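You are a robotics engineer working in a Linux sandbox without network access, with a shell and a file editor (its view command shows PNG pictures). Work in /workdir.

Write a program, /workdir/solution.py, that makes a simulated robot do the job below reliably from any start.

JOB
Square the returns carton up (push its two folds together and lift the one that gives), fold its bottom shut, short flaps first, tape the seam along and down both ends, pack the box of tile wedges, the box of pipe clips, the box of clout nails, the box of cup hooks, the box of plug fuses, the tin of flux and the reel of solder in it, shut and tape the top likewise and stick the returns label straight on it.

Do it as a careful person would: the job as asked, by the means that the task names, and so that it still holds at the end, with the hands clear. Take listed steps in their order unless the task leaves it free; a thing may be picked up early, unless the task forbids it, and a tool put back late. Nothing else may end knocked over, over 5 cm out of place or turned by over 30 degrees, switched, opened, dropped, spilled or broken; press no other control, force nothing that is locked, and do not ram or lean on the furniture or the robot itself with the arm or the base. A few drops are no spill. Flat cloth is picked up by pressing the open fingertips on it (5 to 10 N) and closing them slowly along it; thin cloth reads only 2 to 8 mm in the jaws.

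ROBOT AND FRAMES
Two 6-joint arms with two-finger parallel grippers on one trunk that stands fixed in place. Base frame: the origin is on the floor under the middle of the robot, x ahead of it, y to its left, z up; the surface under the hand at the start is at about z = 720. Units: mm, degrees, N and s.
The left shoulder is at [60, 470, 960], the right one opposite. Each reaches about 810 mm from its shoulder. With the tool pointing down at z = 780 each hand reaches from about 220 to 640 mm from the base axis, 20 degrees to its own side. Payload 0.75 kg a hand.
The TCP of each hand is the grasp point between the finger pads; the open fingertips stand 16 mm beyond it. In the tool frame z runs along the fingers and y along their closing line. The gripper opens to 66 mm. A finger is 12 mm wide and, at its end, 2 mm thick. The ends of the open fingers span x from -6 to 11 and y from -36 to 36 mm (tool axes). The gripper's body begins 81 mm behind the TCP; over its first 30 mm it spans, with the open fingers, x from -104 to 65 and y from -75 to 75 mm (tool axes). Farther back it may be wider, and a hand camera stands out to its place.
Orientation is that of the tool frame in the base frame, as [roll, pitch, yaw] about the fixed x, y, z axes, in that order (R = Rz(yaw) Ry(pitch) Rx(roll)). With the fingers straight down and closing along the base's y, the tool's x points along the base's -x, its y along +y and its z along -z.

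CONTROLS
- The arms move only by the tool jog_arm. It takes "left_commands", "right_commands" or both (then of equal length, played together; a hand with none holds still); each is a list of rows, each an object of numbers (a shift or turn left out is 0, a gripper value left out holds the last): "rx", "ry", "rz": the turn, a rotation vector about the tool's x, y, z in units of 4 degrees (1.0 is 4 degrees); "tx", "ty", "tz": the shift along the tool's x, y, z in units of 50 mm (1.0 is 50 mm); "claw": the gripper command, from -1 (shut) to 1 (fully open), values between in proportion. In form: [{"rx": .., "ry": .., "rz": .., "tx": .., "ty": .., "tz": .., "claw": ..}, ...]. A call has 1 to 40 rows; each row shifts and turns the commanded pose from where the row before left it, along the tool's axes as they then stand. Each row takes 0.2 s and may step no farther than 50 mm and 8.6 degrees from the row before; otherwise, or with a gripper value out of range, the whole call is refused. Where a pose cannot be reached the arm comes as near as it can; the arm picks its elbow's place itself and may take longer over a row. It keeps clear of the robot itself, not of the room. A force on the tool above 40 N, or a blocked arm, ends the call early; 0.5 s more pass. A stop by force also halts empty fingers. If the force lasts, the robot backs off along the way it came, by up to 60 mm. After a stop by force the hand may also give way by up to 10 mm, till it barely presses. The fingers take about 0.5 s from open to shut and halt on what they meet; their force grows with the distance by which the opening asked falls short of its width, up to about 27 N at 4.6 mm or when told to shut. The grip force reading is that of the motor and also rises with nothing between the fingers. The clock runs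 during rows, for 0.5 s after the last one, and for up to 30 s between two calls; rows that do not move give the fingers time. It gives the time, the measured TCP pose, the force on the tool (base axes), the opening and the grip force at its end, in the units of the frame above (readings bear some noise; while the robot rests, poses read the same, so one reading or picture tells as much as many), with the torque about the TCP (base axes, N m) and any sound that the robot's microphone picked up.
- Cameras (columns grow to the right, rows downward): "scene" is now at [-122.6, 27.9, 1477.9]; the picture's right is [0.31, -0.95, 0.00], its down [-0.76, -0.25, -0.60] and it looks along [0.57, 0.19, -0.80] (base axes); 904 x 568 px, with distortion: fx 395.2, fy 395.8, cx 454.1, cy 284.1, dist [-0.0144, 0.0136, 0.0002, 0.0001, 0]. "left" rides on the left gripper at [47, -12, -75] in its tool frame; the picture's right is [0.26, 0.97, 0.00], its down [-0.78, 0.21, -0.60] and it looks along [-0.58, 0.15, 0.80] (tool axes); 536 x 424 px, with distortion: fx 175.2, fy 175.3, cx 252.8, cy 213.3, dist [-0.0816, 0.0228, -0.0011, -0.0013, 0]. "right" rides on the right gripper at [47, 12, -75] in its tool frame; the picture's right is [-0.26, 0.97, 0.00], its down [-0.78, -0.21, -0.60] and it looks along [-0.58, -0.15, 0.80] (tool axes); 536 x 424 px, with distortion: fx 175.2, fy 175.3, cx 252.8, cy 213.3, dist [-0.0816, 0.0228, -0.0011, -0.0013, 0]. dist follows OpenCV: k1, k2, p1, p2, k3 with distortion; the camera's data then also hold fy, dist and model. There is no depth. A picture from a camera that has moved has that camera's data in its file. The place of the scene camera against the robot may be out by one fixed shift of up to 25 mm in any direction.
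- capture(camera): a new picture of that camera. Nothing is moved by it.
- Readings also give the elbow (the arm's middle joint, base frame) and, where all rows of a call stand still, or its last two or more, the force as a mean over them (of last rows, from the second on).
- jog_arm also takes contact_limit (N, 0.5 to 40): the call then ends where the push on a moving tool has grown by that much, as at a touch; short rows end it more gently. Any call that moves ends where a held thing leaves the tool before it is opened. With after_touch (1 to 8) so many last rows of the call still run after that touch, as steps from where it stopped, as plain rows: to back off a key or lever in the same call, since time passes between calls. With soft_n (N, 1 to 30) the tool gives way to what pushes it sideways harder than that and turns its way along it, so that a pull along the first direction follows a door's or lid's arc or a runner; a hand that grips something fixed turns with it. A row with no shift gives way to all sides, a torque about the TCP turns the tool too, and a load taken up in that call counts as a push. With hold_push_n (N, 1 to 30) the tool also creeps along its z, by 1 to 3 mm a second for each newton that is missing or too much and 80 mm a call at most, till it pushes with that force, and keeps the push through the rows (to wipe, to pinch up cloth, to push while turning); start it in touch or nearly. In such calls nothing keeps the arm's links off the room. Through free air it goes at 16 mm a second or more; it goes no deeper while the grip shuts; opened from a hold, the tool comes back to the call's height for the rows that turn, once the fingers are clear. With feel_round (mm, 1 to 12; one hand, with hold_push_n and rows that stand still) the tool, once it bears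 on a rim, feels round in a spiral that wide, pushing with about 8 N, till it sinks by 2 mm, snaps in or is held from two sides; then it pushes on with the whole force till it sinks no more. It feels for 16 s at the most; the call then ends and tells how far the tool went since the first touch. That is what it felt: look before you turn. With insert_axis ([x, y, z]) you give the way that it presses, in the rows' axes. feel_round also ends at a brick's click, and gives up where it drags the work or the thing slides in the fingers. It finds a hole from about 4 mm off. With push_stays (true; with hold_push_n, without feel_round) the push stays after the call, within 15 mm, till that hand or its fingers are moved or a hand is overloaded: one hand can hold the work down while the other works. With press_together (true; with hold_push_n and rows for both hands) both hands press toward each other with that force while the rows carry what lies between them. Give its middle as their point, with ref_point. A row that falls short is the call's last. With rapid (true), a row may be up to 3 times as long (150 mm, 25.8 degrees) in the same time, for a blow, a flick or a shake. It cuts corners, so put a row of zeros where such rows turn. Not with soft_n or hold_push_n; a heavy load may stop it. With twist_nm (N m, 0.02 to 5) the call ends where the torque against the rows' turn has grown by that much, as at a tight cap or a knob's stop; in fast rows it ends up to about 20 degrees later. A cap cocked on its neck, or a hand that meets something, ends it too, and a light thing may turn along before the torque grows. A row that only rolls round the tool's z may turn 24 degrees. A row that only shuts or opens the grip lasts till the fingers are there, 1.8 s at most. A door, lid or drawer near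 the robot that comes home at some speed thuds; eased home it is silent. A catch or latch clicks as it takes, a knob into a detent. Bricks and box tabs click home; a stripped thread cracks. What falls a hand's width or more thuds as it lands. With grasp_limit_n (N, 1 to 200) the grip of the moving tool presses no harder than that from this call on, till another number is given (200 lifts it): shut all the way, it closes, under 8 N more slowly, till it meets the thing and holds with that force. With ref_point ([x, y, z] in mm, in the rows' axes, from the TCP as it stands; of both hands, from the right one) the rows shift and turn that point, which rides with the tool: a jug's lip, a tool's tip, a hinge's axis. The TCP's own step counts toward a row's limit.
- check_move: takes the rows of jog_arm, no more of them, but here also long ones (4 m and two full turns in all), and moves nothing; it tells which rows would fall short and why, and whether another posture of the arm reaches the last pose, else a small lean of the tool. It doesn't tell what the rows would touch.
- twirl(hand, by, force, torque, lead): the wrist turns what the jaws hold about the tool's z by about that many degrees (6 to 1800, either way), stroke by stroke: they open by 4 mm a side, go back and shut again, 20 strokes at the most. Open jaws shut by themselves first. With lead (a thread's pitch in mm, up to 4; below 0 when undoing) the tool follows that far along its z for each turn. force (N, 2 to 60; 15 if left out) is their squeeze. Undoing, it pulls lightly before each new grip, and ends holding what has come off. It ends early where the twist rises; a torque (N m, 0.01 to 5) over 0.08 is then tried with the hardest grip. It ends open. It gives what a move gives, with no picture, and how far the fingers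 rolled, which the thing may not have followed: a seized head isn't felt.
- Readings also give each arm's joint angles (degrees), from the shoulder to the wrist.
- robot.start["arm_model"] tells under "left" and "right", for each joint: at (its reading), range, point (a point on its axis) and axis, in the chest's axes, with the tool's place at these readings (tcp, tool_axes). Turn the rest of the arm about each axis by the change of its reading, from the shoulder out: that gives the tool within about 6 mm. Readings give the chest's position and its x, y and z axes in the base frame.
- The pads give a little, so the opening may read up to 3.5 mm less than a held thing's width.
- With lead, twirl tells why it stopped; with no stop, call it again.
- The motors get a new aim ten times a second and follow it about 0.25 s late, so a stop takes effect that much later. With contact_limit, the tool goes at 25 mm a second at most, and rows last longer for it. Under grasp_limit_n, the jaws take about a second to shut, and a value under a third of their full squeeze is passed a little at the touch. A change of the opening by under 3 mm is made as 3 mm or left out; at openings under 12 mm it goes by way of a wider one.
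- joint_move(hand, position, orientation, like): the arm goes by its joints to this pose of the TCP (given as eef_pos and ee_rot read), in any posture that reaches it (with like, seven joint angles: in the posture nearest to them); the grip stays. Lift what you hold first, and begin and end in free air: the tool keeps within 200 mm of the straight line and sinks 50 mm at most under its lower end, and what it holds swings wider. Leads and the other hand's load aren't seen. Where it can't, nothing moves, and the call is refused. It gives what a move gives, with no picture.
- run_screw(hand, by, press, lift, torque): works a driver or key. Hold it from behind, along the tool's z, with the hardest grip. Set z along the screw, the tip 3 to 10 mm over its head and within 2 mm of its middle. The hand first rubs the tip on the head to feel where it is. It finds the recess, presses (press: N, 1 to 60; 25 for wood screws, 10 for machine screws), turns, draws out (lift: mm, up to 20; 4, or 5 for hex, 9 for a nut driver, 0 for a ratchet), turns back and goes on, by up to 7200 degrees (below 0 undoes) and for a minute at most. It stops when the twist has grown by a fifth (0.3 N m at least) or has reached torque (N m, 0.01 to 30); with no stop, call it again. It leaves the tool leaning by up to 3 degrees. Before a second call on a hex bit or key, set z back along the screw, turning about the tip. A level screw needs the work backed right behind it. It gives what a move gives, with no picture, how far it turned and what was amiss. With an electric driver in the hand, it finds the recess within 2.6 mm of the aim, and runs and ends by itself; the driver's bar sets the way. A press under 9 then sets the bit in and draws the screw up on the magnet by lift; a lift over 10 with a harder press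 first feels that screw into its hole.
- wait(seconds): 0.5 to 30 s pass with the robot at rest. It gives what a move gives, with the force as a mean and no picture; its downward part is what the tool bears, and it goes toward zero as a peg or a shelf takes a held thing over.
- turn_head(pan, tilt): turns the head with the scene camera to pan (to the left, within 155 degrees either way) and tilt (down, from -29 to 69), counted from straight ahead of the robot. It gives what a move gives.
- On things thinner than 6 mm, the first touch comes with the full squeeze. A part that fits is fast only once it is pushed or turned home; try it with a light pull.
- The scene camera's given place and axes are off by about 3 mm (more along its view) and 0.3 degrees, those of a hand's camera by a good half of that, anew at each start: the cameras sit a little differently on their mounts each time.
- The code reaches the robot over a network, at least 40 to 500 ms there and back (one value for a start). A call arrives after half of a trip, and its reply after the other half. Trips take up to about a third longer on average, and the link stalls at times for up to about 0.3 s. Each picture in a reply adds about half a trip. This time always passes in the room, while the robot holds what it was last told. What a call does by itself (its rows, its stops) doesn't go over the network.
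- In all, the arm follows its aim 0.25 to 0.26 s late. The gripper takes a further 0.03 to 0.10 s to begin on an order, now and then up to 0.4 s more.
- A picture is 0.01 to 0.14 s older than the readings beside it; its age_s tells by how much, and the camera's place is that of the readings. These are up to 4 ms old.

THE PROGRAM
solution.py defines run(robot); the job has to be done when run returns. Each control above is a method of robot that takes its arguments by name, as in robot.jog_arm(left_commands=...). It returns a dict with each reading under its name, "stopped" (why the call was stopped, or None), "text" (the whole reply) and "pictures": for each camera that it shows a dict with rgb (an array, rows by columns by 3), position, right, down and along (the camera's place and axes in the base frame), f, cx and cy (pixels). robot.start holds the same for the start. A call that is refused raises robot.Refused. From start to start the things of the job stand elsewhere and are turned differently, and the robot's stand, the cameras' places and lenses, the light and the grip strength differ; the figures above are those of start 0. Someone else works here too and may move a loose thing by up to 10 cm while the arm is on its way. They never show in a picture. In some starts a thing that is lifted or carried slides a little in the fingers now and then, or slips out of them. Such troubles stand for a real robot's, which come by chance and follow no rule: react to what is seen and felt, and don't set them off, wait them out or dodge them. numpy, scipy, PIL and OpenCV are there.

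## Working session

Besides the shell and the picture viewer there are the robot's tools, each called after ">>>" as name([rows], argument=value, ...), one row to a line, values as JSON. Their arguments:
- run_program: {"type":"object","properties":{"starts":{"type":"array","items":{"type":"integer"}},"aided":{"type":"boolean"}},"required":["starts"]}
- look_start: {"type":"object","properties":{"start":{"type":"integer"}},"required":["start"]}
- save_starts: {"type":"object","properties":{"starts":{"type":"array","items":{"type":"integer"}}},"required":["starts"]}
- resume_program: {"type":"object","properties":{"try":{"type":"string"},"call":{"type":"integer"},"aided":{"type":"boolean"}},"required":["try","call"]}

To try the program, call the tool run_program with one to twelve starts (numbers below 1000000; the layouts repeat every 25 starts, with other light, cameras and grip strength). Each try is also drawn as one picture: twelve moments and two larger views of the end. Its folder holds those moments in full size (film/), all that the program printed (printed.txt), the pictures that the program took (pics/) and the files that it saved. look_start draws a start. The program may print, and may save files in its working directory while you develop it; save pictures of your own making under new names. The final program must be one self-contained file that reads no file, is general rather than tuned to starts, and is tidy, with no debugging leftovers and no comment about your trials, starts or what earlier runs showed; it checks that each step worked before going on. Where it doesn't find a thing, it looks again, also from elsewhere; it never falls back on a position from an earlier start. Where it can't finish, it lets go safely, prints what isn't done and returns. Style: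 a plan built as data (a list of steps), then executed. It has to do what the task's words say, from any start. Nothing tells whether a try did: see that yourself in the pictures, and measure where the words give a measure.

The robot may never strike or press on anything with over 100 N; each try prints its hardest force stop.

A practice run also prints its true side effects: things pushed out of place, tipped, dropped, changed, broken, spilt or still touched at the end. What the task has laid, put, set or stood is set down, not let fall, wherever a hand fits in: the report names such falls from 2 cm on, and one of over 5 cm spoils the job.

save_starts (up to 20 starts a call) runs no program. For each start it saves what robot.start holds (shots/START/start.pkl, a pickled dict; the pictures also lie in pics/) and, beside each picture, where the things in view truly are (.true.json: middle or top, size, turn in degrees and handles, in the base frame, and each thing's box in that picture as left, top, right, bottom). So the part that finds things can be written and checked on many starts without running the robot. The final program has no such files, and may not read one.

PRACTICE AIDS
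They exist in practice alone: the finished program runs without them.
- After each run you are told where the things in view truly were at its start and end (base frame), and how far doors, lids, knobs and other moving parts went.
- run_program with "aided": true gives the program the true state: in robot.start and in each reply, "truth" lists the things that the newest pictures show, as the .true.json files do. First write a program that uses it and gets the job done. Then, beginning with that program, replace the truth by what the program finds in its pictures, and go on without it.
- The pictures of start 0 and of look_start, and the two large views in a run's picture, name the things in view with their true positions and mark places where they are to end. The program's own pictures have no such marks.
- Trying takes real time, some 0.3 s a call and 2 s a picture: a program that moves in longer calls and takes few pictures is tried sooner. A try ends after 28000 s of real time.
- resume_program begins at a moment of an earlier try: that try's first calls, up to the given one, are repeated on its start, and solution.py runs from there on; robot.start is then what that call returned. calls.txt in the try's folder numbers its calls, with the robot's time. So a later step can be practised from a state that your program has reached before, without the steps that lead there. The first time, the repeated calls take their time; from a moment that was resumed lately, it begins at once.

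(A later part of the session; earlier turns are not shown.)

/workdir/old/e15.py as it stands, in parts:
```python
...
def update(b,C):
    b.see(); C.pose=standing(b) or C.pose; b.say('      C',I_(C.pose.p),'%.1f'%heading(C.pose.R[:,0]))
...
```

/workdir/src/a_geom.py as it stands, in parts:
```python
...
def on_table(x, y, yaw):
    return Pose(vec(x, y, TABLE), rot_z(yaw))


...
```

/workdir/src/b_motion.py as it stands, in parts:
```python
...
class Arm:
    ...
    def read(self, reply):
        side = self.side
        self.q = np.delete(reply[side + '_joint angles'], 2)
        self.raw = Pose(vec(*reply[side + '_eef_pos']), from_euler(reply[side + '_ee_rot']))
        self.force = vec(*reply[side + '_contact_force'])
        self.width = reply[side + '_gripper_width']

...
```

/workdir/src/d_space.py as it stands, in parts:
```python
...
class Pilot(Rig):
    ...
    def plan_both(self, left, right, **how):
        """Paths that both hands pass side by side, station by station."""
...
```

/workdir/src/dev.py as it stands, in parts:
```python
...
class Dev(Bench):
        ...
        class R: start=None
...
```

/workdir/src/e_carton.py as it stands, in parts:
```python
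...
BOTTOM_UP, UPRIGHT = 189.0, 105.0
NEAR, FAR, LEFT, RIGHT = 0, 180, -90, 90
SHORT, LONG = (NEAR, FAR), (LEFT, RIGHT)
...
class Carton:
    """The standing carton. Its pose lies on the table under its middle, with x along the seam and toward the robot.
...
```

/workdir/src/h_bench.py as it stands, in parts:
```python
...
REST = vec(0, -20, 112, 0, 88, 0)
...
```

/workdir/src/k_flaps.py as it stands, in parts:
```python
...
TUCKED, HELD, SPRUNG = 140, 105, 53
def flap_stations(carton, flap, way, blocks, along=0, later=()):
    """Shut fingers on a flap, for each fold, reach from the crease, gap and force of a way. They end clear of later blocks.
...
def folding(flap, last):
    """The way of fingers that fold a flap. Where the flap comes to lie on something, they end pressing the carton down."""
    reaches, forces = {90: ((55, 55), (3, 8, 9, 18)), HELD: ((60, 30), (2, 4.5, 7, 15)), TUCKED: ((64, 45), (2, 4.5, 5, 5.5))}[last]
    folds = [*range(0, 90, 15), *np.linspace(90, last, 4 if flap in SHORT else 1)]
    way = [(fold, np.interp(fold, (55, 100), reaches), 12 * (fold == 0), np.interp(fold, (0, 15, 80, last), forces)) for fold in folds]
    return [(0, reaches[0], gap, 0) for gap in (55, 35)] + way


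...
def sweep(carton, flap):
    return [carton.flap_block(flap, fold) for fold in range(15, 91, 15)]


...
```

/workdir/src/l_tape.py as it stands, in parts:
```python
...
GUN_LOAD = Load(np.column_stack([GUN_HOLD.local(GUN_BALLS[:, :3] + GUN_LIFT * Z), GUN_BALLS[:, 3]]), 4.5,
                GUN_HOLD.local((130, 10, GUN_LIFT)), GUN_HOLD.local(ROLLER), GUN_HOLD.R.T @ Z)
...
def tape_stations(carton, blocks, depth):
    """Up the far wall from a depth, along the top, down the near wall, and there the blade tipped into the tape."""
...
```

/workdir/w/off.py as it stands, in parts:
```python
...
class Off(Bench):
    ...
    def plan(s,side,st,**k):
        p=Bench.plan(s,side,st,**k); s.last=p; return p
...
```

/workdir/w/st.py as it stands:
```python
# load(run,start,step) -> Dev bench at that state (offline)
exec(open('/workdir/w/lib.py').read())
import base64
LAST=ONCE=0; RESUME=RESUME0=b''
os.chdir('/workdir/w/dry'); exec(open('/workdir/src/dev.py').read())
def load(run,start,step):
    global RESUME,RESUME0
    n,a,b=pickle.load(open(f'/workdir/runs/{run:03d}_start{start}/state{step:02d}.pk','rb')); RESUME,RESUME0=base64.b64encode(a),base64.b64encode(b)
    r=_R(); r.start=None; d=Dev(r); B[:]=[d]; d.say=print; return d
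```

```bash
cd /workdir; cat src/l_tape.py; grep -n "def standing_path" -A62 src/j_tube.py
```

```text
# ---------------------------------------------------------------- taping

def gun_grip(lean):
    """The tool in the gun's axes. Lifted, the gun sinks till its handle bears on the hand."""
    return tips_at((60, 0, 7), rot_y(-lean) @ DOWN)


ROLLER, GUN_HOLD = vec(235.3, -33.5, GUN_LIFT), gun_grip(36)
GUN_BALLS = np.array([[u, 0, 0, 17] for u in range(-50, 80, 20)]
                     + [[133 + 29 * c, 25 + 29 * s, 0, 25] for c, s in map(cos_sin, range(0, 360, 30))]
                     + [[u, v, w, 12] for u, v in ((190, -15), (205, -15), (235, -33)) for w in (-17, 0, 17)], float)
GUN_LOAD = Load(np.column_stack([GUN_HOLD.local(GUN_BALLS[:, :3] + GUN_LIFT * Z), GUN_BALLS[:, 3]]), 4.5,
                GUN_HOLD.local((130, 10, GUN_LIFT)), GUN_HOLD.local(ROLLER), GUN_HOLD.R.T @ Z)
# The knots of the tape's way at which the roller has met the far wall, has left it, holds the flaps and meets the near wall.
ON_FAR_WALL, ON_TOP, HOLDING, ON_NEAR_WALL = 3, 10, 15, 35


def roller_station(carton, blocks, x, z, slopes, push=(0, 0), like=None, sway=(0,)):
    """The gun with its roller on the seam's line, z above the top, and its nose down by one of some slopes."""
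    slopes, rolls, yaws = family(slopes, sway, sway).T
    R = np.array([rot_z(yaw) @ rot_x(roll) @ rot_y(-slope) @ frame(Y, x=-X) for slope, roll, yaw in zip(slopes, rolls, yaws)])
    cost = (np.abs(rolls) + np.abs(yaws)) / 6 + (np.abs(slopes - like) / 20 if like else 0)
    return Station(carton.pose @ Pose(vec(x, 0, carton.top + z) - R @ ROLLER, R) @ GUN_HOLD, SHUT,
                   carton.pose.R @ vec(push[0], 0, push[1]), blocks, [carton.body()], cost)


def tape_stations(carton, blocks, depth):
    """Up the far wall from a depth, along the top, down the near wall, and there the blade tipped into the tape."""
    at, steep, flat = partial(roller_station, carton, blocks), range(80, 96, 5), range(22, 39, 4)
    way = [at(-136 - gap, -depth, steep, (force, 0), 88) for gap, force in ((25, 0), (8, 0), (0, 6))]
    way += [at(-136, -down, steep, (6, 0), 85) for down in (30, 15, 5)]
    way += [at(-124 - 12 * c, 12 * s, range(70, 91, 5), (3, -2 * s), 80) for c, s in map(cos_sin, (0, 30, 60, 90))]
    way += [at(x, 12, range(22, 86, 4), (1.5, -min(9, (x + 132) / 4.5)), 55, range(-8, 9, 4)) for x in range(-114, 115, 12)]
    way += [at(x, z, flat, push, 28) for x, z, push in (
        (130, 12, (2, -5)), (148, 10, (3, -1)), (150, -5, (2, -2)), (140, -15, (0, -2)), (137, -20, (-7, -2)),
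        (137, -32, (-7, -2)), (137, -depth, (-7, -2)))]
    for slope in (42, 50, 56, 61):
        c, s = cos_sin(slope)
        way.append(at(125 + max(12, 24.5 * s - 11 * c), -depth, (slope,), (-5, 0)))
    return way + [at(x, z, (58,)) for x, z in ((145, -depth), (172, -depth), (175, 40))]


def straddle_stations(carton, blocks):
    """The open left jaws press both long flaps shut at the near end."""
    leans, yaws, rolls = family(range(30, 61, 10), range(-30, 1, 10), (0, 180)).T
    R = carton.pose.R @ np.array([rot_z(yaw) @ rot_y(lean) @ DOWN @ rot_z(roll) for lean, yaw, roll in zip(leans, yaws, rolls)])
    return [Station(tips_at(carton.pose @ (95, 0, carton.top + up), R), OPEN, -force * Z, blocks, carton.walls(), np.abs(yaws) / 60)
            for up, force in ((80, 0), (44, 2), (20, 14), (3, 14))]


def steady_stations(carton, blocks):
    """The shut left fingertips hold the carton down beside the seam."""
    leans, yaws, rolls = family((30, 45, 60), range(-120, -29, 30), (0, 180)).T
    R = carton.pose.R @ np.array([rot_z(yaw) @ rot_y(lean) @ DOWN @ rot_z(roll) for lean, yaw, roll in zip(leans, yaws, rolls)])
    return [Station(tips_at(carton.pose @ (-20, -68, carton.top + up), R), SHUT, -force * Z, blocks, carton.walls(),
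                    np.abs(leans - 50) / 40 + np.abs(yaws + 90) / 60) for up, force in ((40, 0), (8, 0), (3, 14))]


def take_gun(bench):
    gun, arm = bench.gun, bench.right

    def path(stay):
        return bench.plan('right', [swivelled(gun.pose @ gun_grip(34), up * Z, 50, bench.things(gun))
                                    for up in (70, 50, 30, 15, 0)], stay=stay)

    bench.reach_for(path(False))
    bench.check_from_hand(gun, 'right')
    down = path(True)
    bench.tread([down], 0, None, 12)
    bench.grip(right=SHUT)
    if not 16 < arm.width < 27:
        raise Trouble('the grip has missed the tape gun')
    arm.load, arm.held = GUN_LOAD, Held(gun, bench.gun_home @ GUN_HOLD, bench.gun_home, arm.width)
    gun.pose = None
    bench.follow(12, right=slack(down.knots[::-1]))


def felt(bench, knots, axis):
    """The right hand's further knots, shifted by how far along an axis the roller has met the carton from where it should."""
    arm = bench.right
    miss = (arm.pose @ GUN_LOAD.point - arm.goal @ GUN_LOAD.point) @ axis
    return moved('right', knots, 0.8 * np.clip(miss, -10, 10) * axis)


def tape(bench):
    carton = bench.carton
    bench.review(bench.gun)
    seam, blocks = carton.pose.R[:, 0], bench.things(bench.gun)
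    stations = tape_stations(carton, blocks, 56 if carton.top == BOTTOM_UP else 43)
    run = bench.plan('right', stations, turn=11, beside=[None], load=GUN_LOAD)
    first, second = (bench.swept('right', knots, GUN_LOAD) for knots in (run.knots[:HOLDING], run.knots[HOLDING - 1:]))
    press = bench.plan('left', straddle_stations(carton, blocks), beside=[None, None, None, first])
    steady = bench.plan('left', steady_stations(carton, blocks), beside=[second])
    folds = dict(carton.folds)
    bench.reach_for(press)
    bench.tread([press], 1, None, 8)
    carton.folds.update(dict.fromkeys(LONG, 90))
    try:
        take_gun(bench)
        bench.reach_for(run)
        bench.heard = ''
        bench.tread([run], 1, ON_FAR_WALL, 5, 3)
        bench.follow(5, 3, right=felt(bench, run.knots[ON_FAR_WALL:ON_TOP], seam) + run.knots[ON_TOP:HOLDING])
        if 'rip' not in bench.heard:
            raise Trouble('the tape has not caught on the carton')
    except Trouble:
        carton.folds = folds
        raise
    for way in (bench.left.goal, bench.left.goal.shifted(40 * Z),
                Way(bench.left.goal.shifted(carton.pose.R @ (30, -70, 50)), SHUT)):
        bench.move(left=way)
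    bench.reach_for(steady)
    bench.tread([steady], 1, None, 8)
    bench.tread([run], HOLDING, ON_NEAR_WALL, 6, 3)
    bench.follow(5, 3, right=felt(bench, run.knots[ON_NEAR_WALL:], seam))
    bench.retreat(steady)
    bench.rest('left')
    put_back(bench, 'right')


def tape_cover(view, origin, along, across):
    """The share of a line on the carton along which the picture is more orange than to both sides of it."""
    def tint(offsets):
        samples = Samples(view, origin + along[:, None] + np.array(offsets)[:, None] * across)
        return np.median(samples.red - samples.blue, 1)

    return np.mean(tint(range(-12, 13, 4)) > np.maximum(tint(range(-66, -37, 4)), tint(range(38, 67, 4))) + 0.1)


def check_tape(bench):
    carton, view = bench.carton, bench.look()
    bench.follow_carton(view)
    seam, across = carton.pose.R[:, 0], carton.pose.R[:, 1]
    if tape_cover(view, carton.pose @ (0, 0, carton.top), np.arange(-108, 109, 6)[:, None] * seam, across) < 0.9:
        carton.folds.update(dict.fromkeys(LONG, SPRUNG))
        raise Trouble('the tape does not cover the seam')


def gun_misplaced(bench):
    gun = bench.gun
    return norm(gun.pose @ gun.middle - bench.gun_home @ gun.middle) > 28 or gun.pose.angle_to(bench.gun_home) > 16


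def settle_gun(bench):
    """Sets the gun in its place once more if it has come to lie off it."""
    bench.find_again(bench.gun, bench.look())
    if gun_misplaced(bench):
        take_gun(bench)
        put_back(bench, 'right')


def check_gun(bench):
    bench.find_again(bench.gun, bench.look())
    if gun_misplaced(bench):
        raise Trouble('the tape gun is not back in its place')
140:def standing_path(bench, tube, blocks):
141-    """The right hand pinches the top wall's near flap, turns that end up and sets the carton on its site.
142-
143-    Returns that path and the room that the carton takes on it."""
144-    shear = -85 * cos_sin(tube.angle)[0]
145-    site = work_sites(bench)[0]
146-    start, turn = tube.pose @ (0, shear, 0), wrap(yaw_of(site) - 270 - yaw_of(tube.pose))
147-    drawn = max(start[0], 375), start[1]
148-    ways = family((340, 370, 400), (-200, -160, -120), (0.3, 0.45, 0.6), (0, 18))
149-    ways[:, 0] += site.p[0] - 380
150-    pinch = tips_at(np.tile(PINCH + shear * Y, (len(ways), 1)),
151-                    np.array([rot_z(skew) @ frame(rot_y(3.4) @ X, x=-Y) for skew in ways[:, 3]]))
152-
153-    def hanging(f, lift):
154-        pitch = np.interp(f, (0, 0.55), (11.6, 90))
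155-        c, s = cos_sin(pitch)
156-        return stack([Pose(vec(*(np.interp(f, (0, 0.1, 0.55, 1), at) for at in zip(start, drawn, (x, y), site.p)),
157-                               TABLE + HALF_TUBE * s + 88 * c + lift),
158-                           tube.pose.R @ rot_z(np.interp(f, (first, 1), (0, turn))) @ rot_y(pitch)) for x, y, first, _ in ways])
159-
160-    cartons = [hanging(f, np.interp(f, (0, 0.1, 0.45, 0.6), (3, 10, 15, 28))) for f in np.linspace(0, 1, 15)]
161-    outline = family(np.linspace(-1, 1, 8), np.linspace(-1, 1, 8), (-1, 1)) * (HALF_TUBE, HALF_LENGTH, 88)
162-    swept = np.array([c.p[:, None] + outline @ c.R.swapaxes(1, 2) for c in cartons[1:]]).swapaxes(0, 1).reshape(len(ways), -1, 3)
163-    gap = gap_to_blocks(Balls(swept, np.full(swept.shape[1], 4.0)), [*blocks, SLAB])
164-    cost = np.where(gap > 0, 2 * np.maximum(0, 1 - gap / 20) + ways[:, 3] / 20, np.inf)
165-    lying = Pose(np.tile(start + 88 * Z, (len(ways), 1)), np.tile(tube.pose.R, (len(ways), 1, 1)))
166-    reach = [lying @ tips_at(pinch.ahead(TIP).p + d, rot_y(11.6) @ pinch.R) for d in ((-62, 0, 40), (-58, 0, 8), (0, 0, -2))]
167-    stations = [Station(poses, OPEN, NO_PUSH, blocks, (), cost) for poses in reach]
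168-    stations += [Station(poses @ pinch, SHUT, NO_PUSH, blocks) for poses in cartons + [hanging(1, 12)]]
169-    stations += [Station(hanging(1, 0) @ pinch, SHUT, -2 * Z, blocks), Station(hanging(1, 70) @ pinch, 30, NO_PUSH, blocks)]
170-    path = bench.plan('right', stations)
171-    low = swept[path.picks[0]][swept[path.picks[0], :, 2] < TABLE + 50]
172-    return path, Balls(low * (1, 1, 0) + (TABLE + 18) * Z, np.full(len(low), 22.0))
173-
174-
175-def stand(bench):
176-    bench.review()
177-    make_room(bench, standing_path(bench, bench.carton, bench.fixtures())[1])
178-    path, _ = standing_path(bench, bench.carton, bench.things())
179-    bench.reach_for(path)
180-    bench.tread([path], 1, 3, 10)
181-    bench.grip(right=SHUT)
182-    bench.tread([path], 3, -3, 14, 4)
183-    bench.tread([path], -3, -1, 6)
184-    bench.grip(right=30)
185-    bench.carton = Carton(work_sites(bench)[0], BOTTOM_UP)
186-    bench.tread([path], -1, None, 15)
187-
188-
189-def opening_room(bench, pose, spare):
190-    """The room that the carton and the hands need to square it at a pose and stand it up; None if that cannot be done."""
191-    fixtures, hulls = bench.fixtures(), [Tube(pose, angle).hull() for angle in (2, OVERBENT)]
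192-    room = joined(*(ground(hull, 4 + spare) for hull in hulls))
193-    if gap_to_blocks(room, fixtures + [UNDER_SLAB]) < 0:
194-        return None
195-    try:
196-        paths = squaring_paths(bench, Tube(pose, 2), fixtures)
197-        if min(path.room for path in paths) < spare / 2:
198-            return None
199-        path, swept = standing_path(bench, Tube(pose, 92), fixtures)
200-    except OutOfReach:
201-        return None
202-    if max(p.cost for p in (*paths, path)) > 2.2 - spare / 20:
```

```bash
cd /workdir; for d in runs/085_*; do echo -n "${d#runs/} "; awk '/^== 4/{f=1} /^== 5/{f=0} f&&/carton .*->/{l=$0} END{printf "%s | ", l}' $d/log.txt; awk '/^== 7/{f=1} /^== 8/{f=0} f&&/carton .*->/{l=$0} END{printf "%s | ", l}' $d/log.txt;  awk '/^== 15/{f=1} /^== 16/{f=0} f&&/carton .*->/{l=$0} END{print l}' $d/log.txt; done; for d in runs/085_*; do echo -n "${d#runs/} "; awk '/^== 5/{f=1} /^== 7/{f=0} f&&/carton .*->/{printf "%s  ", $4} END{print ""}' $d/log.txt; done
```

```text
085_start100    carton 380,-80,165 -> 391,-78,164  q0.72 |    carton 345,-25,160 -> 346,-24,161  q0.86 |    carton 405,-52,153 -> 404,-52,153  q0.86
085_start103  |  | 
085_start104    carton 380,-80,165 -> 388,-82,165  q0.74 |    carton 345,-25,160 -> 338,-22,161  q0.86 |    carton 406,-53,153 -> 406,-53,153  q0.83
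085_start105    carton 380,-80,165 -> 387,-81,164  q0.76 |    carton 355,-19,159 -> 350,-18,158  q0.88 |    carton 409,-56,153 -> 409,-56,153  q0.89
085_start107    carton 380,-80,165 -> 390,-81,165  q0.69 |  | 
085_start110    carton 338,-17,5 -> 338,-16,5 92 q0.90 |  | 
085_start112  |  | 
085_start114    carton 380,-80,165 -> 390,-83,165  q0.78 |  | 
085_start116    carton 420,-80,165 -> 429,-81,164  q0.82 |  | 
085_start119  |  | 
085_start121  |  | 
085_start124    carton 380,-80,165 -> 389,-83,165  q0.75 |  | 
085_start100 392,-78,165  388,-75,162  381,-69,163  383,-78,165  383,-78,165  383,-78,165  384,-77,165  385,-76,165  
085_start103 
085_start104 388,-82,165  389,-80,162  390,-81,162  389,-80,162  388,-80,162  389,-80,163  381,-74,164  383,-83,164  383,-83,164  383,-83,164  383,-83,164  
085_start105 386,-81,164  385,-77,162  385,-78,162  384,-78,162  384,-77,162  385,-78,162  376,-70,163  378,-81,164  379,-82,164  379,-82,164  378,-81,164  
085_start107 391,-82,165  391,-81,165  390,-81,165  390,-81,165  391,-81,165  386,-79,163  387,-79,163  386,-80,163  387,-79,163  399,-51,-180  381,-74,163  383,-84,164  383,-84,164  384,-84,164  384,-84,164  384,-84,164  384,-83,165  
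085_start110 
085_start112 
085_start114 389,-83,165  387,-80,163  379,-73,164  382,-82,164  383,-82,164  383,-82,164  383,-83,164  383,-83,164  383,-83,164  384,-83,164  384,-83,165  384,-83,164  384,-83,165  
085_start116 429,-81,164  345,-23,153  320,23,171  
085_start119 
085_start121 
085_start124 390,-84,164  395,-79,162  387,-77,163  382,-89,164  382,-89,164  382,-89,164  382,-91,164  382,-90,164  383,-88,164  383,-88,164  384,-88,164  384,-88,164  384,-87,165  
```

```bash
cd /workdir; export OMP_NUM_THREADS=1 OPENBLAS_NUM_THREADS=1; cat > w/t41.py <<'E'
exec(open('/workdir/w/st.py').read())
import multiprocessing as mp
b=load(94,116,5); b.say=lambda *a:0
for w in b.wares: w.pose=None
b.gun.pose=None; b.label.pose=None; b.guards=[]
def cost(f):
    try:
        r=f(); r=r if isinstance(r,list) else [r]
        return max(p.cost for p in r)
    except Trouble: return 9.9
def one(a):
    x,y,yaw,top=a
    c=b.carton=Carton(on_table(x,y,yaw),BOTTOM_UP if top==0 else UPRIGHT); b.left.aim=b.left.q=REST; b.right.aim=b.right.q=REST
    o=[]
    if top==0: o.append(cost(lambda:b.plan_both(flap_stations(c,NEAR,folding(NEAR,TUCKED),[]),flap_stations(c,FAR,folding(FAR,TUCKED),[]),turn=15)))
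    else: o.append(cost(lambda:b.plan_both(flap_stations(c,NEAR,folding(NEAR,TUCKED),[]),flap_stations(c,FAR,folding(FAR,HELD),[],-35,sweep(c,LEFT)),turn=15)))
    c.folds.update(dict.fromkeys(SHORT,90))
    o.append(cost(lambda:b.plan('left',flap_stations(c,LEFT,folding(LEFT,90),[],0,sweep(c,RIGHT)),turn=15)))
    c.folds[LEFT]=SPRUNG
    o.append(cost(lambda:b.plan('right',flap_stations(c,RIGHT,folding(RIGHT,90),[],0),turn=15)))
    c.folds[RIGHT]=SPRUNG
    o.append(cost(lambda:b.plan('right',tape_stations(c,[],56 if top==0 else 43),turn=11,beside=[None],load=GUN_LOAD)))
    return a,o
top=int(sys.argv[1])
xs,ys,yaws=eval(sys.argv[2])
with mp.Pool(2) as P: R=dict(P.map(one,[(x,y,w,top) for x in xs for y in ys for w in yaws],1))
for w in yaws:
    print('yaw',w,'cols y',ys)
    for x in xs: print(x,' | '.join(' '.join('%.1f'%v if v<9 else ' X ' for v in R[(x,y,w,top)]) for y in ys))
E
time python3 w/t41.py 0 "[380,395,410,425,440],[-100,-85,-70,-55,-40],[153,159,165]"
```

```text
yaw 153 cols y [-100, -85, -70, -55, -40]
380 1.2 1.8 0.6 0.7 | 1.1 1.3 0.6 0.8 | 1.0 1.2 0.6 0.8 | 0.9 1.1 0.6 0.8 | 0.9 1.1 0.6  X 
395 1.3  X  0.6 0.7 | 1.2 1.4 0.6 0.8 | 1.0 1.3 0.6 0.8 | 1.0 1.2 0.6 0.8 | 1.2 1.1 0.7  X 
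410 1.4  X  0.6 0.7 | 1.3 1.9 0.6 0.7 | 1.1 1.3 0.6 0.8 | 1.0 1.2 0.7 0.8 | 1.6 1.2 0.7 0.8
425 1.7  X  0.6 0.7 | 1.4  X  0.6 0.7 | 1.2 1.5 0.7 0.8 | 1.1 1.3 0.7 0.8 | 1.3 1.2 0.7 0.8
440 1.9  X  0.6 0.8 | 1.7  X  0.7 0.8 | 1.3 2.0 0.7 0.8 | 1.3 1.4 0.7 0.8 | 3.2 1.3 0.7 0.8
yaw 159 cols y [-100, -85, -70, -55, -40]
380 1.2 1.8 0.6 0.7 | 1.2 1.3 0.6 0.7 | 1.0 1.2 0.6 0.7 | 1.0 1.1 0.6 0.7 | 1.2 1.1 0.7 0.8
395 1.3  X  0.6 0.8 | 1.2 1.5 0.6 0.8 | 1.1 1.3 0.6 0.8 | 1.0 1.2 0.7 0.8 | 1.5 1.1 0.7 0.8
410 1.4  X  0.6 0.8 | 1.2 1.8 0.6 0.8 | 1.2 1.4 0.7 0.8 | 1.1 1.2 0.7 0.8 | 1.2 1.2 0.7 0.8
425 1.7  X  0.7 0.8 | 1.3  X  0.7 0.8 | 1.2 1.5 0.7 0.8 | 1.2 1.3 0.7 0.8 | 3.2 1.2 0.7 0.8
440 3.7  X  0.7 0.8 | 1.5  X  0.7 0.8 | 1.3  X  0.7 0.8 | 1.5 1.4 0.7 0.8 | 3.4 1.3 0.7 0.8
yaw 165 cols y [-100, -85, -70, -55, -40]
380 1.3 1.8 0.6 0.8 | 1.2 1.4 0.6 0.8 | 1.0 1.2 0.7 0.8 | 1.0 1.1 0.7 0.8 | 1.5 1.1 0.7 0.8
395 1.4  X  0.6 0.8 | 1.2 1.7 0.7 0.8 | 1.1 1.3 0.7 0.8 | 1.0 1.2 0.7 0.8 | 1.2 1.1 0.7 0.8
410 1.5  X  0.7 0.8 | 1.3  X  0.7 0.8 | 1.2 1.4 0.7 0.8 | 1.2 1.2 0.7 0.8 | 1.3 1.1 0.7 0.8
425 3.3  X  0.7 0.8 | 1.3  X  0.7 0.9 | 1.2 1.8 0.7 0.9 | 1.3 1.3 0.7 0.9 | 3.4 1.2 0.7 0.9
440 3.6  X  0.7 0.9 | 1.5  X  0.7 0.9 | 1.3  X  0.7 0.9 | 1.2 1.5 0.7 0.9 | 3.2 1.3 0.7 0.9
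real	0m59.522s
user	1m52.774s
sys	0m3.848s
```

```bash
cd /workdir; export OMP_NUM_THREADS=1 OPENBLAS_NUM_THREADS=1; time python3 w/t41.py 1 "[395,410,425,440],[-85,-70,-55,-40,-25],[146,152,158]"; cat src/i_wares.py
```

```text
yaw 146 cols y [-85, -70, -55, -40, -25]
395 1.0 1.3 0.6 0.6 | 0.9 1.2 0.6 0.6 | 0.9 1.1 0.6 0.6 | 1.0 1.0 0.7 0.6 | 1.4 0.9 0.7 0.7
410 1.1 1.3 0.6 0.6 | 1.0 1.3 0.6 0.6 | 0.9 1.2 0.7 0.6 | 0.9 1.1 0.7 0.6 | 1.1 1.0 0.7 0.7
425 1.2 1.4 0.7 0.6 | 1.1 1.3 0.7 0.6 | 0.9 1.2 0.7 0.6 | 0.9 1.1 0.7 0.6 | 0.9 1.1 0.7 0.6
440 1.3 1.6 0.7 0.6 | 1.1 1.4 0.7 0.6 | 1.0 1.3 0.7 0.6 | 0.9 1.2 0.7 0.6 | 1.0 1.1 0.7 0.7
yaw 152 cols y [-85, -70, -55, -40, -25]
395 1.0 1.3 0.7 0.6 | 0.9 1.2 0.7 0.6 | 0.8 1.1 0.7 0.6 | 0.8 1.0 0.7 0.6 | 1.2 0.9 0.7 0.6
410 1.1 1.4 0.7 0.6 | 1.0 1.3 0.7 0.6 | 0.9 1.2 0.7 0.6 | 0.8 1.1 0.7 0.6 | 1.0 1.0 0.7 0.6
425 1.2 1.4 0.7 0.6 | 1.0 1.3 0.7 0.6 | 0.9 1.2 0.7 0.6 | 0.9 1.1 0.7 0.6 | 1.0 1.1 0.7 0.6
440 1.3 1.6 0.7 0.6 | 1.1 1.4 0.7 0.6 | 1.0 1.3 0.7 0.6 | 1.0 1.2 0.7 0.6 | 1.1 1.1 0.7 0.6
yaw 158 cols y [-85, -70, -55, -40, -25]
395 1.0 1.3 0.7 0.6 | 0.9 1.2 0.7 0.6 | 0.8 1.1 0.7 0.6 | 0.9 1.0 0.7 0.6 | 1.2 1.0 0.7 0.6
410 1.1 1.4 0.7 0.6 | 1.0 1.2 0.7 0.6 | 0.9 1.2 0.7 0.6 | 0.9 1.1 0.7 0.6 | 1.1 1.0 0.7 0.6
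425 1.2 1.4 0.7 0.6 | 1.0 1.3 0.7 0.6 | 1.0 1.2 0.7 0.6 | 1.0 1.1 0.7 0.6 | 1.1 1.1 0.7 0.6
440 1.3 1.6 0.7 0.6 | 1.1 1.4 0.7 0.6 | 1.0 1.3 0.7 0.6 | 1.1 1.2 0.7 0.6 | 1.3 1.1 0.8 0.7


# ---------------------------------------------------------------- handling the wares

LEANS = range(-10, 46, 5)
PLUMB = frame(-Z, x=X)
FLOOR = 2 * BOARD
Grasp = namedtuple('Grasp', 'cost side take give')
Slot = namedtuple('Slot', 'enter x y z')
Held = namedtuple('Held', 'thing tool home width')


def ground(box, margin):
    """Balls that cover the table under a block and a margin round it."""
    ticks = [np.linspace(-half, half, 2 + int(half / 12)) for half in box.half]
    points = np.unique(np.round((box.pose @ family(*ticks))[:, :2] / 12), axis=0) * 12
    return Balls(np.column_stack([points, np.full(len(points), TABLE + 18)]), np.full(len(points), margin + 6.0))


def room_of(bench, *paths):
    """The room near the table that the arms take on some paths."""
    centres, radii = joined(*(bench.swept(path.side, path.knots) for path in paths))
    low = centres[:, 2] - radii < TABLE + 50
    return Balls(centres[low], radii[low] + 8)


def lies_in(room, ware, pose=None):
    return len(room.radii) > 0 and gap_to_blocks(room, ware.blocks(pose)) < 0


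def table_stations(ware, pose, blocks):
    """The way down to a ware on the table, for each lean of the hand and each way of turning it."""
    ways = family(LEANS, range(0, 360, 15), (0,)) if ware.round else family(LEANS, (0, 180), range(-16, 17, 8))
    R = np.array([pose.R @ rot_z(yaw) @ rot_x(tilt) @ rot_y(lean) @ PLUMB for lean, yaw, tilt in ways])
    grip, cost = pose @ (0, 0, ware.grip) + np.abs(ways[:, 2:]) / 4 * Z, np.abs(ways) @ (0.01, 0, 0.1)
    return [Station(tips_at(grip + up * Z, R), ware.opening, NO_PUSH, blocks, (), cost) for up in (90, 45, 20, 0)]


def slot_stations(ware, carton, slot):
    """The way down into a slot of the carton, along it and a little up again."""
    leans, tilts, yaws = family(LEANS, range(-24, 25, 4), range(-20, 21, 10) if ware.round else (-4, 0, 4)).T
    R = np.array([carton.pose.R @ rot_z(yaw) @ rot_x(tilt) @ rot_y(lean) @ PLUMB for lean, tilt, yaw in zip(leans, tilts, yaws)])
    tilts = np.radians(np.abs(tilts))
    grip = (ware.grip * np.cos(tilts) + ware.size[1] / 2 * np.sin(tilts))[:, None] * Z
    way = [(slot.enter, z) for z in (205, 150, 100, slot.z + 30, slot.z + 5)] + [(slot.x, slot.z + up) for up in (4, 0, 28)]
    return [Station(tips_at(carton.pose @ (x, slot.y, z) + grip, R), ware.size[1] + 6, NO_PUSH, carton.blocks(), (),
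                    tilts + np.abs(yaws) / 100) for x, z in way]


def free_slots(bench, ware):
    """Where a ware may go: two rows of two boxes, pushed to the far end, and on them the small box and the round things.

    That leaves the near end free for bending its flap in."""
    number, before = bench.wares.index(ware), [w for w in bench.wares if w.slot]
    rows = [row for row in (1, -1) if number not in (1, 3, 6) or not bench.wares[number - 1].slot
            or bench.wares[number - 1].slot.y * row < 0]
    if number < 4:
        return [Slot(*((-45, -55), (32, 9))[number // 2], 38 * row, FLOOR) for row in rows]
    below = {row: [w.size[2] for w in before[:4] if w.slot.y * row > 0] or [34, 32] for row in rows}
    if number == 4:
        return [Slot(-40, -55, 32 * row, FLOOR + below[row][0]) for row in rows]
    return [Slot(0, 0, 32 * row, FLOOR + below[row][-1] + 2) for row in rows]


class Choices:
    """Stations with their cost for one hand, by the hand's lean."""

    def __init__(self, bench, side, stations):
        self.side, self.stations = side, stations
        self.rates = bench.rate(side, stations).reshape(len(LEANS), -1)
        self.best = self.rates.min(1)

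    def at(self, lean):
        return picked(self.stations, [lean * self.rates.shape[1] + self.rates[lean].argmin()])

    def to(self, give):
        """The best grasp that serves both these stations and others."""
        lean = (self.best + give.best).argmin()
        return Grasp(self.best[lean] + give.best[lean], self.side, self.at(lean), give.at(lean))


class Packing:
    """The ways of putting a ware into the carton from places on the table."""

    def __init__(self, bench, ware, carton):
        self.bench, self.ware, self.blocks = bench, ware, bench.things(ware) + [carton.body(FLAP)]
        self.gives = [(slot, Choices(bench, side, slot_stations(ware, carton, slot)))
                      for side in SIDES for slot in free_slots(bench, ware)]

    def takes(self, pose):
        return {side: Choices(self.bench, side, table_stations(self.ware, pose, self.blocks)) for side in SIDES}

    def best(self, pose):
        """The best grasp from a pose, and its slot."""
        takes = self.takes(pose)
        return min(((takes[give.side].to(give), slot) for slot, give in self.gives), key=lambda pair: pair[0].cost)


def parking_places(bench, ware, side, room):
    """Poses on the known table that are clear of some room and of other things, the handiest first."""
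    spots = family(*(np.arange(a + 28, b - 27, 18) for a, b in zip(bench.low, bench.high)), (TABLE + 18,))
    out = np.linalg.norm(spots[:, :2] - SHOULDER[side][:2], axis=1)
    spots, out = spots[out < 700], out[out < 700]
    poses, outline = [], family((-1, 0, 1), (-1, 1), (0,)) * (ware.size / 2 - 10) + (ware.size[2] - 28) * Z
    for turn in (0,) if ware.round else (0, 30, -30, 60, -60, 90):
        R = np.array([rot_z(heading(spot - SHOULDER[side]) + turn) for spot in spots])
        balls = Balls(spots[:, None] + outline @ R.swapaxes(1, 2), np.full(len(outline), 10.0))
        gap = gap_to_blocks(balls, [*bench.obstacles(ware), block(WORLD, (0, -900, 0), (200, 900, 900))])
        inside = (distance.cdist(balls.centres.reshape(-1, 3), room.centres) < room.radii + 18).any(1)
        free = (gap > 24) & ~inside.reshape(len(spots), -1).any(1)
        worth = np.abs(out - 420) / 3 - np.minimum(gap, 40) + abs(turn) / 3 - spots[:, 1] * SIGN[side] / 8
        poses += [(w, Pose(spot - 18 * Z, axes)) for w, spot, axes in zip(worth[free], spots[free], R[free])]
    return [pose for _, pose in sorted(poses, key=lambda pair: pair[0])]


def park(bench, ware, packing, room):
    """Moves a ware out of some room, to a place from which it can be packed. Tells whether there was a way."""
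    blocks, found = bench.obstacles(ware), []
    for side in SIDES:
        take = Choices(bench, side, table_stations(ware, ware.pose, blocks))
        if take.best.min() == math.inf:
            continue
        places = parking_places(bench, ware, side, room)
        for pose in places[:20] + places[20::max(1, len(places) // 40)]:
            grasp = take.to(Choices(bench, side, table_stations(ware, pose, blocks)))
            cost = grasp.cost < math.inf and grasp.cost + packing.best(pose)[0].cost
            if cost and cost < math.inf:
                found.append((cost + 0.05 * len(found), grasp, pose))
            if len(found) >= 6:
                break
        if found:
            _, grasp, pose = min(found, key=lambda row: row[0])
            convey(bench, ware, grasp, pose)
            bench.review()
            return True
    return False


def drag(bench, ware, room):
    """Draws a ware that is too far off to be gripped nearer, with the fingertips pressed on it. Tells whether it could."""
    plans, radius = [], norm(ware.size[:2]) / 2 - 5
    for side in SIDES:
        out = norm((ware.pose.p - SHOULDER[side])[:2])
        for bearing, length in family(range(0, 360, 15), range(30, 151, 20)):
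            shift = length * rot_z(bearing)[:, 0]
            left_over = norm((ware.pose.p + shift - SHOULDER[side])[:2])
            lane = ware.pose @ (0, 0, 18) + np.linspace(0.2, 1, 9)[:, None] * shift
            lane = Balls(lane, np.full(len(lane), radius))
            if 560 < out < 760 and left_over < out - 25 and gap_to_blocks(lane, bench.fixtures() + [bench.carton.hull()]) > 0:
                blockers = [w for w in bench.loose(ware) if lies_in(lane, w)]
                cost = max(left_over, 580) + length / 5 + 150 * len(blockers) + 40 * lies_in(room, ware, ware.pose.shifted(shift))
                plans.append((cost, side, shift, lane, blockers))
    for _, side, shift, lane, blockers in sorted(plans, key=lambda row: row[0])[:12]:
        ways = family(range(-30, 31, 15), range(10, 51, 5), (0, 90, 180, 270))
        R = np.array([rot_z(heading(SHOULDER[side] - ware.pose.p) + yaw) @ rot_y(lean) @ PLUMB @ rot_z(roll)
                      for yaw, lean, roll in ways])
        spot, press = ware.pose @ (0, 0, ware.size[2]), 2.5 * unit(shift) - 6 * Z
        way = [(50 * Z, NO_PUSH), (15 * Z, NO_PUSH), (3 * Z, -6 * Z), *((3 * Z + f * shift, press) for f in (0.3, 0.65, 1)),
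               (15 * Z + shift, NO_PUSH), (50 * Z + shift, NO_PUSH)]
        blocks, cost = bench.obstacles(ware), ways[:, 1] / 60 + ways[:, 2] % 180 / 300
        try:
            path = bench.plan(side, [Station(tips_at(spot + d, R), SHUT, push, blocks, (), cost) for d, push in way])
        except OutOfReach:
            continue
        if blockers:
            return clear(bench, joined(room, lane), blockers)
        bench.rest(other(side))
        bench.reach_for(path)
        bench.follow(7, **{side: path.knots[1:]})
        ware.pose, ware.near = None, ware.pose.p + shift / 2
        bench.review()
        return True
    return False


def clear(bench, room, wares):
    """Moves some wares to places outside some room. Tells whether it moved any."""
    upright = isinstance(bench.carton, Carton) and bench.carton.top == UPRIGHT
    site = bench.carton if upright else Carton(work_sites(bench)[1], UPRIGHT)
    room = joined(room, bench.reserved)
    for means in (lambda w: park(bench, w, Packing(bench, w, site), room), lambda w: drag(bench, w, room)):
        if any(means(ware) for ware in wares):
            return True
    return False


def make_room(bench, room, also=()):
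    """Clears some room of wares, and moves some others too if it can."""
    places = {ware: ware.pose.p for ware in also}
    for _ in range(16):
        wares = [ware for ware in bench.loose()
                 if lies_in(room, ware) or ware in places and norm(ware.pose.p - places[ware]) < 10]
        if not wares:
            return
        if not clear(bench, room, wares):
            break
    if any(lies_in(room, ware) for ware in wares):
        raise Trouble('a ware cannot be moved out of the way')


def with_room(bench, planner):
    """The paths that a planner finds among given blocks. Wares that leave it none are moved first."""
    try:
        return planner(bench.things())
    except OutOfReach:
        make_room(bench, room_of(bench, *planner(bench.fixtures())))
        return planner(bench.things())


def convey(bench, ware, grasp, place):
    """Picks a ware up and sets it down in a Slot or at a pose on the table."""
    side, arm, before = grasp.side, bench.arms[grasp.side], ware.pose
    release = len(grasp.give) - isinstance(place, Slot)
    bench.rest(other(side))
    bench.reach_for(bench.plan(side, grasp.take))
    bench.check_from_hand(ware, side)
    if ware.round:
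        ware.pose = Pose(ware.pose.p, before.R)
    change = ware.pose @ before.inverse()
    down = bench.plan(side, [s._replace(poses=change @ s.poses, avoid=()) for s in grasp.take], stay=True).knots
    bench.follow(12, **{side: down})
    bench.grip(**{side: SHUT})
    if not -9 < arm.width - ware.size[1] < 4:
        raise Trouble(f'the grip has missed the {ware.name}')
    outline = ware.pose @ (family((-1, 0, 1), (-1, 1), (0, 2)) * (ware.size / 2 - 10) + 10 * Z)
    arm.load = Load(np.column_stack([arm.goal.local(outline), np.full(len(outline), 12)]), 1.5, TIP * Z, TIP * Z, None)
    arm.held, ware.pose = Held(ware, arm.goal, ware.pose, arm.width), None
    bench.follow(12, **{side: slack(down[-2::-1])})
    knots = slack(bench.plan(side, grasp.give, load=NO_LOAD).knots)
    bench.travel(side, knots[0].q, bench.obstacles())
    bench.follow(10, **{side: knots[1:release]})
    miss = arm.pose.p - arm.goal.p
    if arm.width < ware.size[1] - 9 or norm(miss) > 16:
        raise Trouble(f'the {ware.name} has not got to its place')
    ware.slot, ware.pose = (place, arm.held.home) if isinstance(place, Slot) else (None, place)
    arm.load, arm.held = NO_LOAD, None
    bench.grip(**{side: ware.size[1] + 8})
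    bench.follow(14, **{side: knots[release:] + knots[2::-1]})


def pack(bench, number):
    ware = bench.wares[number]
    if ware.slot:
        return
    bench.review()
    for _ in range(5):
        packing = Packing(bench, ware, bench.carton)
        grasp, slot = packing.best(ware.pose)
        if grasp.cost < 6:
            break
        if park(bench, ware, packing, bench.reserved) or grasp.cost == math.inf and free_up(bench, ware):
            continue
        break
    if grasp.cost == math.inf:
        raise Trouble(f'no hand can bring the {ware.name} into the carton')
    convey(bench, ware, grasp, slot)


def free_up(bench, ware):
    """Makes a ware easier to take, by moving its neighbours away or else drawing it nearer. Tells whether it could."""
    for side in SIDES:
        try:
            path = bench.plan(side, table_stations(ware, ware.pose, bench.fixtures() + [bench.carton.hull()]), beside=[None])
        except OutOfReach:
            continue
        room = room_of(bench, path)
        if clear(bench, room, [w for w in bench.loose(ware) if lies_in(room, w)]):
            return True
    return drag(bench, ware, bench.reserved)


def check_packed(bench, number):
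    """The ware was felt in the jaws down to its slot. It must also have left its place on the table."""
    ware = bench.wares[number]
    view = bench.review()
    seen = bench.sight(ware, [view])
    if seen.seen > 0.6 and seen.quality > 3 * POOR:
        ware.slot = None
        raise Trouble(f'the {ware.name} still lies on the table')


def swivelled(tool, shift, opening, blocks=()):
    """A shifted tool pose that may swivel a little, to keep the wrist off its straight posture."""
    yaws = vec(0, 3, -3, 6, -6)
    return Station(stack([Pose(tool.p + shift, rot_z(yaw) @ tool.R) for yaw in yaws]), opening, NO_PUSH, blocks, (), np.abs(yaws) / 5)


def put_back(bench, side):
    """Sets what a hand holds down where it belongs."""
    arm = bench.arms[side]
    thing, tool, home, width = arm.held
    opening = min(width + 28, OPEN)
    down = [swivelled(tool, up * Z, SHUT) for up in (80, 55, 30, 15, 0)]
    path = bench.plan(side, down + [swivelled(tool, f * (65 * Z - 15 * tool.R[:, 2]), opening) for f in (0.25, 0.5, 0.75, 1)])
    bench.reach_for(path)
    bench.tread([path], 1, 5, 6)
    arm.load, arm.held, thing.pose = NO_LOAD, None, home
    bench.tread([path], 4, 5, 6)
    bench.grip(**{side: opening})
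    bench.tread([path], 5, None, 10)
real	0m48.099s
user	1m30.716s
sys	0m3.447s
```

```bash
cd /workdir; for s in 100 103 104 105 107 110 114 116 119 121 124; do echo "--- $s"; grep -E '^!!|^== (end)' runs/085_start$s/log.txt | cut -c1-130; done; grep -n -B12 -A8 'grip has missed' runs/085_start103/log.txt | cut -c1-150 | head -90
```

```text
--- 100
!! square the carton up: stopped in row 24 (right hand): the arm was blocked (hand on something outside); the commanded pose is no
!! square the carton up: the right hand has lost the fold
!! tape the bottom: the tape has not caught on the carton
== end n=442 t=1538 cpu=118
!! done
--- 103
!! clear the working room: the grip has missed the box of pipe clips
!! clear the working room: the box of pipe clips is not where it was
!! clear the working room: stopped in row 10 (left hand): the force on the tool passed its limit at 41 N (the readings are from af
!! FAILED at 1
--- 104
!! clear the working room: the grip has missed the box of tile wedges
!! clear the working room: the box of tile wedges is not where it was
== end n=419 t=1481 cpu=127
!! done
--- 105
!! fold the top shut: the right hand finds no room at [ 351. -108.  885.]
== end n=382 t=1256 cpu=128
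!! done
--- 107
!! square the carton up: the right hand has lost the fold
!! tape the bottom: stopped in row 8 (right hand): the held thing left the tool; the commanded pose is now the measured one
!! tape the bottom: the tape gun is nowhere to be seen
!! tape the bottom: the tape gun is nowhere to be seen
!! tape the bottom: the tape gun is nowhere to be seen
!! FAILED at 6
--- 110
!! stand it bottom up: the right hand cannot reach [154. -25. 939.]
!! stand it bottom up: the right hand cannot reach [154. -25. 939.]
!! stand it bottom up: the right hand cannot reach [154. -26. 939.]
!! FAILED at 4
--- 114
!! tape the bottom: the flaps are not held shut
!! tape the bottom: the flaps are not held shut
!! tape the bottom: the flaps are not held shut
!! tape the bottom: the flaps are not held shut
!! FAILED at 6
--- 116
!! fold the bottom shut: a flap does not go down
!! fold the bottom shut: a flap does not go down
!! fold the bottom shut: a flap does not go down
!! FAILED at 5
--- 119
!! square the carton up: the carton is not square
!! square the carton up: the right hand has lost the fold
!! square the carton up: the right hand has lost the fold
!! square the carton up: the right hand has lost the fold
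!! FAILED at 3
--- 121
!! square the carton up: stopped in row 22 (right hand): the arm was blocked (hand on something outside); the commanded pose is no
!! square the carton up: the right hand finds no room at [ 348. -286.  759.]
!! square the carton up: the right hand finds no room at [ 348. -287.  759.]
!! square the carton up: the right hand finds no room at [ 348. -287.  759.]
!! FAILED at 3
--- 124
!! tape the bottom: the flaps are not held shut
!! tape the bottom: the flaps are not held shut
!! tape the bottom: the flaps are not held shut
!! tape the bottom: the flaps are not held shut
!! FAILED at 6
77-65 convey L 397,192,752 e 0,1,0 r0 F 1,-1,0 w48
78-66 grip L 398,191,752 e 1,1,0 r0 F 1,-2,2 w58
79-67 convey L 398,192,843 e 1,1,1 r1 F 0,0,-3 w58
80-68 travel L 313,465,1053 e -2,-2,2 r0 F 2,0,2 w58
81-   [69s] C 363,-121,722 y-68 t0 bbf=0 btf=0 bw=178
82-   carton 364,-122,22 -> 363,-122,22 0 q0.94
83-70 travel L 293,107,839 e -1,-1,-1 r0 F -2,4,0 w58
84-71 grip L 294,106,838 e 0,-1,-2 r0 F -2,2,1 w64
85-   [72l]
86-   hand sees box of pipe clips q0.62 294,107,155 -> 295,107,155 err 2,-1,-1
87-73 convey L 296,103,768 e 1,-5,18 r2 F -5,10,31 w63
88-74 grip L 294,95,769 e 0,-12,19 r2 F -4,4,30 w0
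89:!! clear the working room: the grip has missed the box of pipe clips
90-75 back_out L 294,107,842 e 0,0,2 r0 F 1,0,-2 w0
91-76 travel L 315,465,1053 e 1,-2,2 r0 F 4,0,1 w0
92-77 travel L 289,109,839 e -2,0,0 r0 F -3,4,0 w0
93-78 grip L 290,108,839 e -1,-1,0 r1 F -2,4,1 w64
94-   [79l]
95-   find box of pipe clips 1 258,85,159 q0.65 err 0,-1,1
96-   hand sees box of pipe clips q0.65 295,107,155 -> 258,85,159 err 0,-1,1
97-!! clear the working room: the box of pipe clips is not where it was
```

```bash
cd /workdir; sed -n 97,135p runs/085_start103/log.txt | cut -c1-170; echo; grep -n -B8 -A14 'grip has missed' runs/085_start104/log.txt | cut -c1-150; cat runs/085_start103/printed.txt | cut -c1-400; cat runs/085_start103/calls.txt | sed -n 70,76p | cut -c1-200
```

```text
!! clear the working room: the box of pipe clips is not where it was
80 travel L 312,468,1050 e -2,1,-2 r0 F 2,0,0 w64
81 travel L 256,88,840 e -3,3,0 r0 F -2,3,0 w64
   [82l]
   hand sees box of pipe clips q0.63 258,85,159 -> 259,85,158 err 1,-1,0
83 convey L 258,87,750 e -1,2,0 r1 F 0,0,2 w64
84 grip L 258,87,749 e -1,2,-1 r0 F 0,-1,7 w46
85 convey L 258,85,842 e 0,0,2 r0 F 0,0,-4 w46
86 travel L 487,211,840 e 0,2,0 r0 F -5,4,-1 w46
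87 convey L 486,212,750 e -1,3,0 r0 F -2,2,4 w46
88 grip L 486,211,750 e -2,2,0 r0 F -1,0,0 w56
89 convey L 488,210,841 e 1,1,1 r0 F 0,0,-2 w56
90 travel L 314,467,1052 e 0,0,1 r0 F 3,0,0 w56
   [91s] C 363,-121,722 y-68 t0 bbf=0 btf=0 bw=178
   carton 363,-122,22 -> 363,-122,23 0 q0.94
92 travel L 531,-1,836 e -5,-3,-2 r0 F -6,5,2 w56
93 grip L 532,-1,837 e -4,-3,-1 r0 F 1,-1,0 w66
   [94l]
   hand sees tin of flux q0.58 541,-4,162 -> 542,-5,164 err 1,-2,0
95 convey L 532,1,745 e -5,0,-2 r1 F -5,5,3 w66
96 grip L 533,-1,746 e -4,-2,-2 r0 F -6,6,2 w49
97 convey L 535,-2,839 e -2,-3,1 r0 F 0,0,-4 w49
98 travel L 640,303,837 e -1,1,-1 r0 F 6,-2,-3 w49
   TROUBLE stopped in row 10 (left hand): the force on the tool passed its limit at 41 N (the readings are from after the stop); the commanded pose is now the me
99 convey L 642,294,768 e 0,0,0 r0 F -9,0,6 w49
!! clear the working room: stopped in row 10 (left hand): the force on the tool passed its limit at 41 N (the readings are from after the stop); the commanded pose is now
100 back_out L 646,299,851 e 4,-2,13 r2 F 0,0,-4 w49
101 travel L 533,-2,835 e -3,-3,7 r2 F -6,5,0 w49
102 put_back L 534,0,754 e -3,-1,6 r2 F -6,6,2 w49
103 put_back L 535,0,752 e -1,-1,5 r2 F -4,4,1 w49
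104 grip L 535,0,751 e -2,-1,3 r2 F 0,0,0 w66
105 put_back L 529,7,833 e -3,0,7 r2 F 6,-6,-2 w66
106 travel L 314,471,1057 e 0,4,6 r2 F 3,0,1 w66
!! FAILED at 1

67-   [58s] C 417,23,722 y-87 t0
68-   carton 415,21,3 -> 415,22,3 0 q0.91
69-== 1 clear the working room n=58 t=157 cpu=76
70-59 travel L 429,235,844 e -3,1,2 r1 F -4,2,1 w66
71-   [60l]
72-   hand sees box of tile wedges q0.68 432,234,14 -> 430,235,15 err -4,-2,0
73-61 convey L 429,235,753 e -1,0,1 r0 F 0,0,1 w66
74-62 grip L 429,234,751 e -1,0,-1 r0 F 1,-1,2 w0
75:!! clear the working room: the grip has missed the box of tile wedges
76-63 back_out L 430,233,841 e -2,-1,-1 r0 F -2,0,-2 w0
77-64 travel L 310,465,1052 e 0,-3,-1 r0 F 3,0,0 w0
78-65 travel L 428,234,843 e -2,-1,1 r0 F -3,2,1 w0
79-66 grip L 430,233,842 e 0,-2,0 r0 F -2,2,-1 w66
80-   [67l]
81-   find box of tile wedges 1 357,228,13 q0.60 err 3,-1,0
82-   hand sees box of tile wedges q0.60 430,235,15 -> 357,228,13 err 3,-1,0
83-!! clear the working room: the box of tile wedges is not where it was
84-68 travel L 310,466,1054 e 0,-2,1 r0 F 3,0,1 w66
85-69 travel L 356,229,841 e -2,1,-1 r0 F -2,2,0 w66
86-   [70l]
87-   hand sees box of tile wedges q0.68 357,228,13 -> 350,227,12 err -4,-2,-1
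88-71 convey L 348,228,752 e -2,1,0 r0 F 1,0,1 w66
89-72 grip L 349,227,752 e -1,0,0 r0 F 0,0,3 w48
clear the working room: the grip has missed the box of pipe clips
clear the working room: the box of pipe clips is not where it was
clear the working room: stopped in row 10 (left hand): the force on the tool passed its limit at 41 N (the readings are from after the stop); the commanded pose is now the measured one
FAILED at 1
70 212.5 s jog_arm
71 213.4 s jog_arm
72 213.5 s capture
73 216.2 s jog_arm
74 217.5 s jog_arm
75 220.1 s jog_arm
76 223.3 s jog_arm
```

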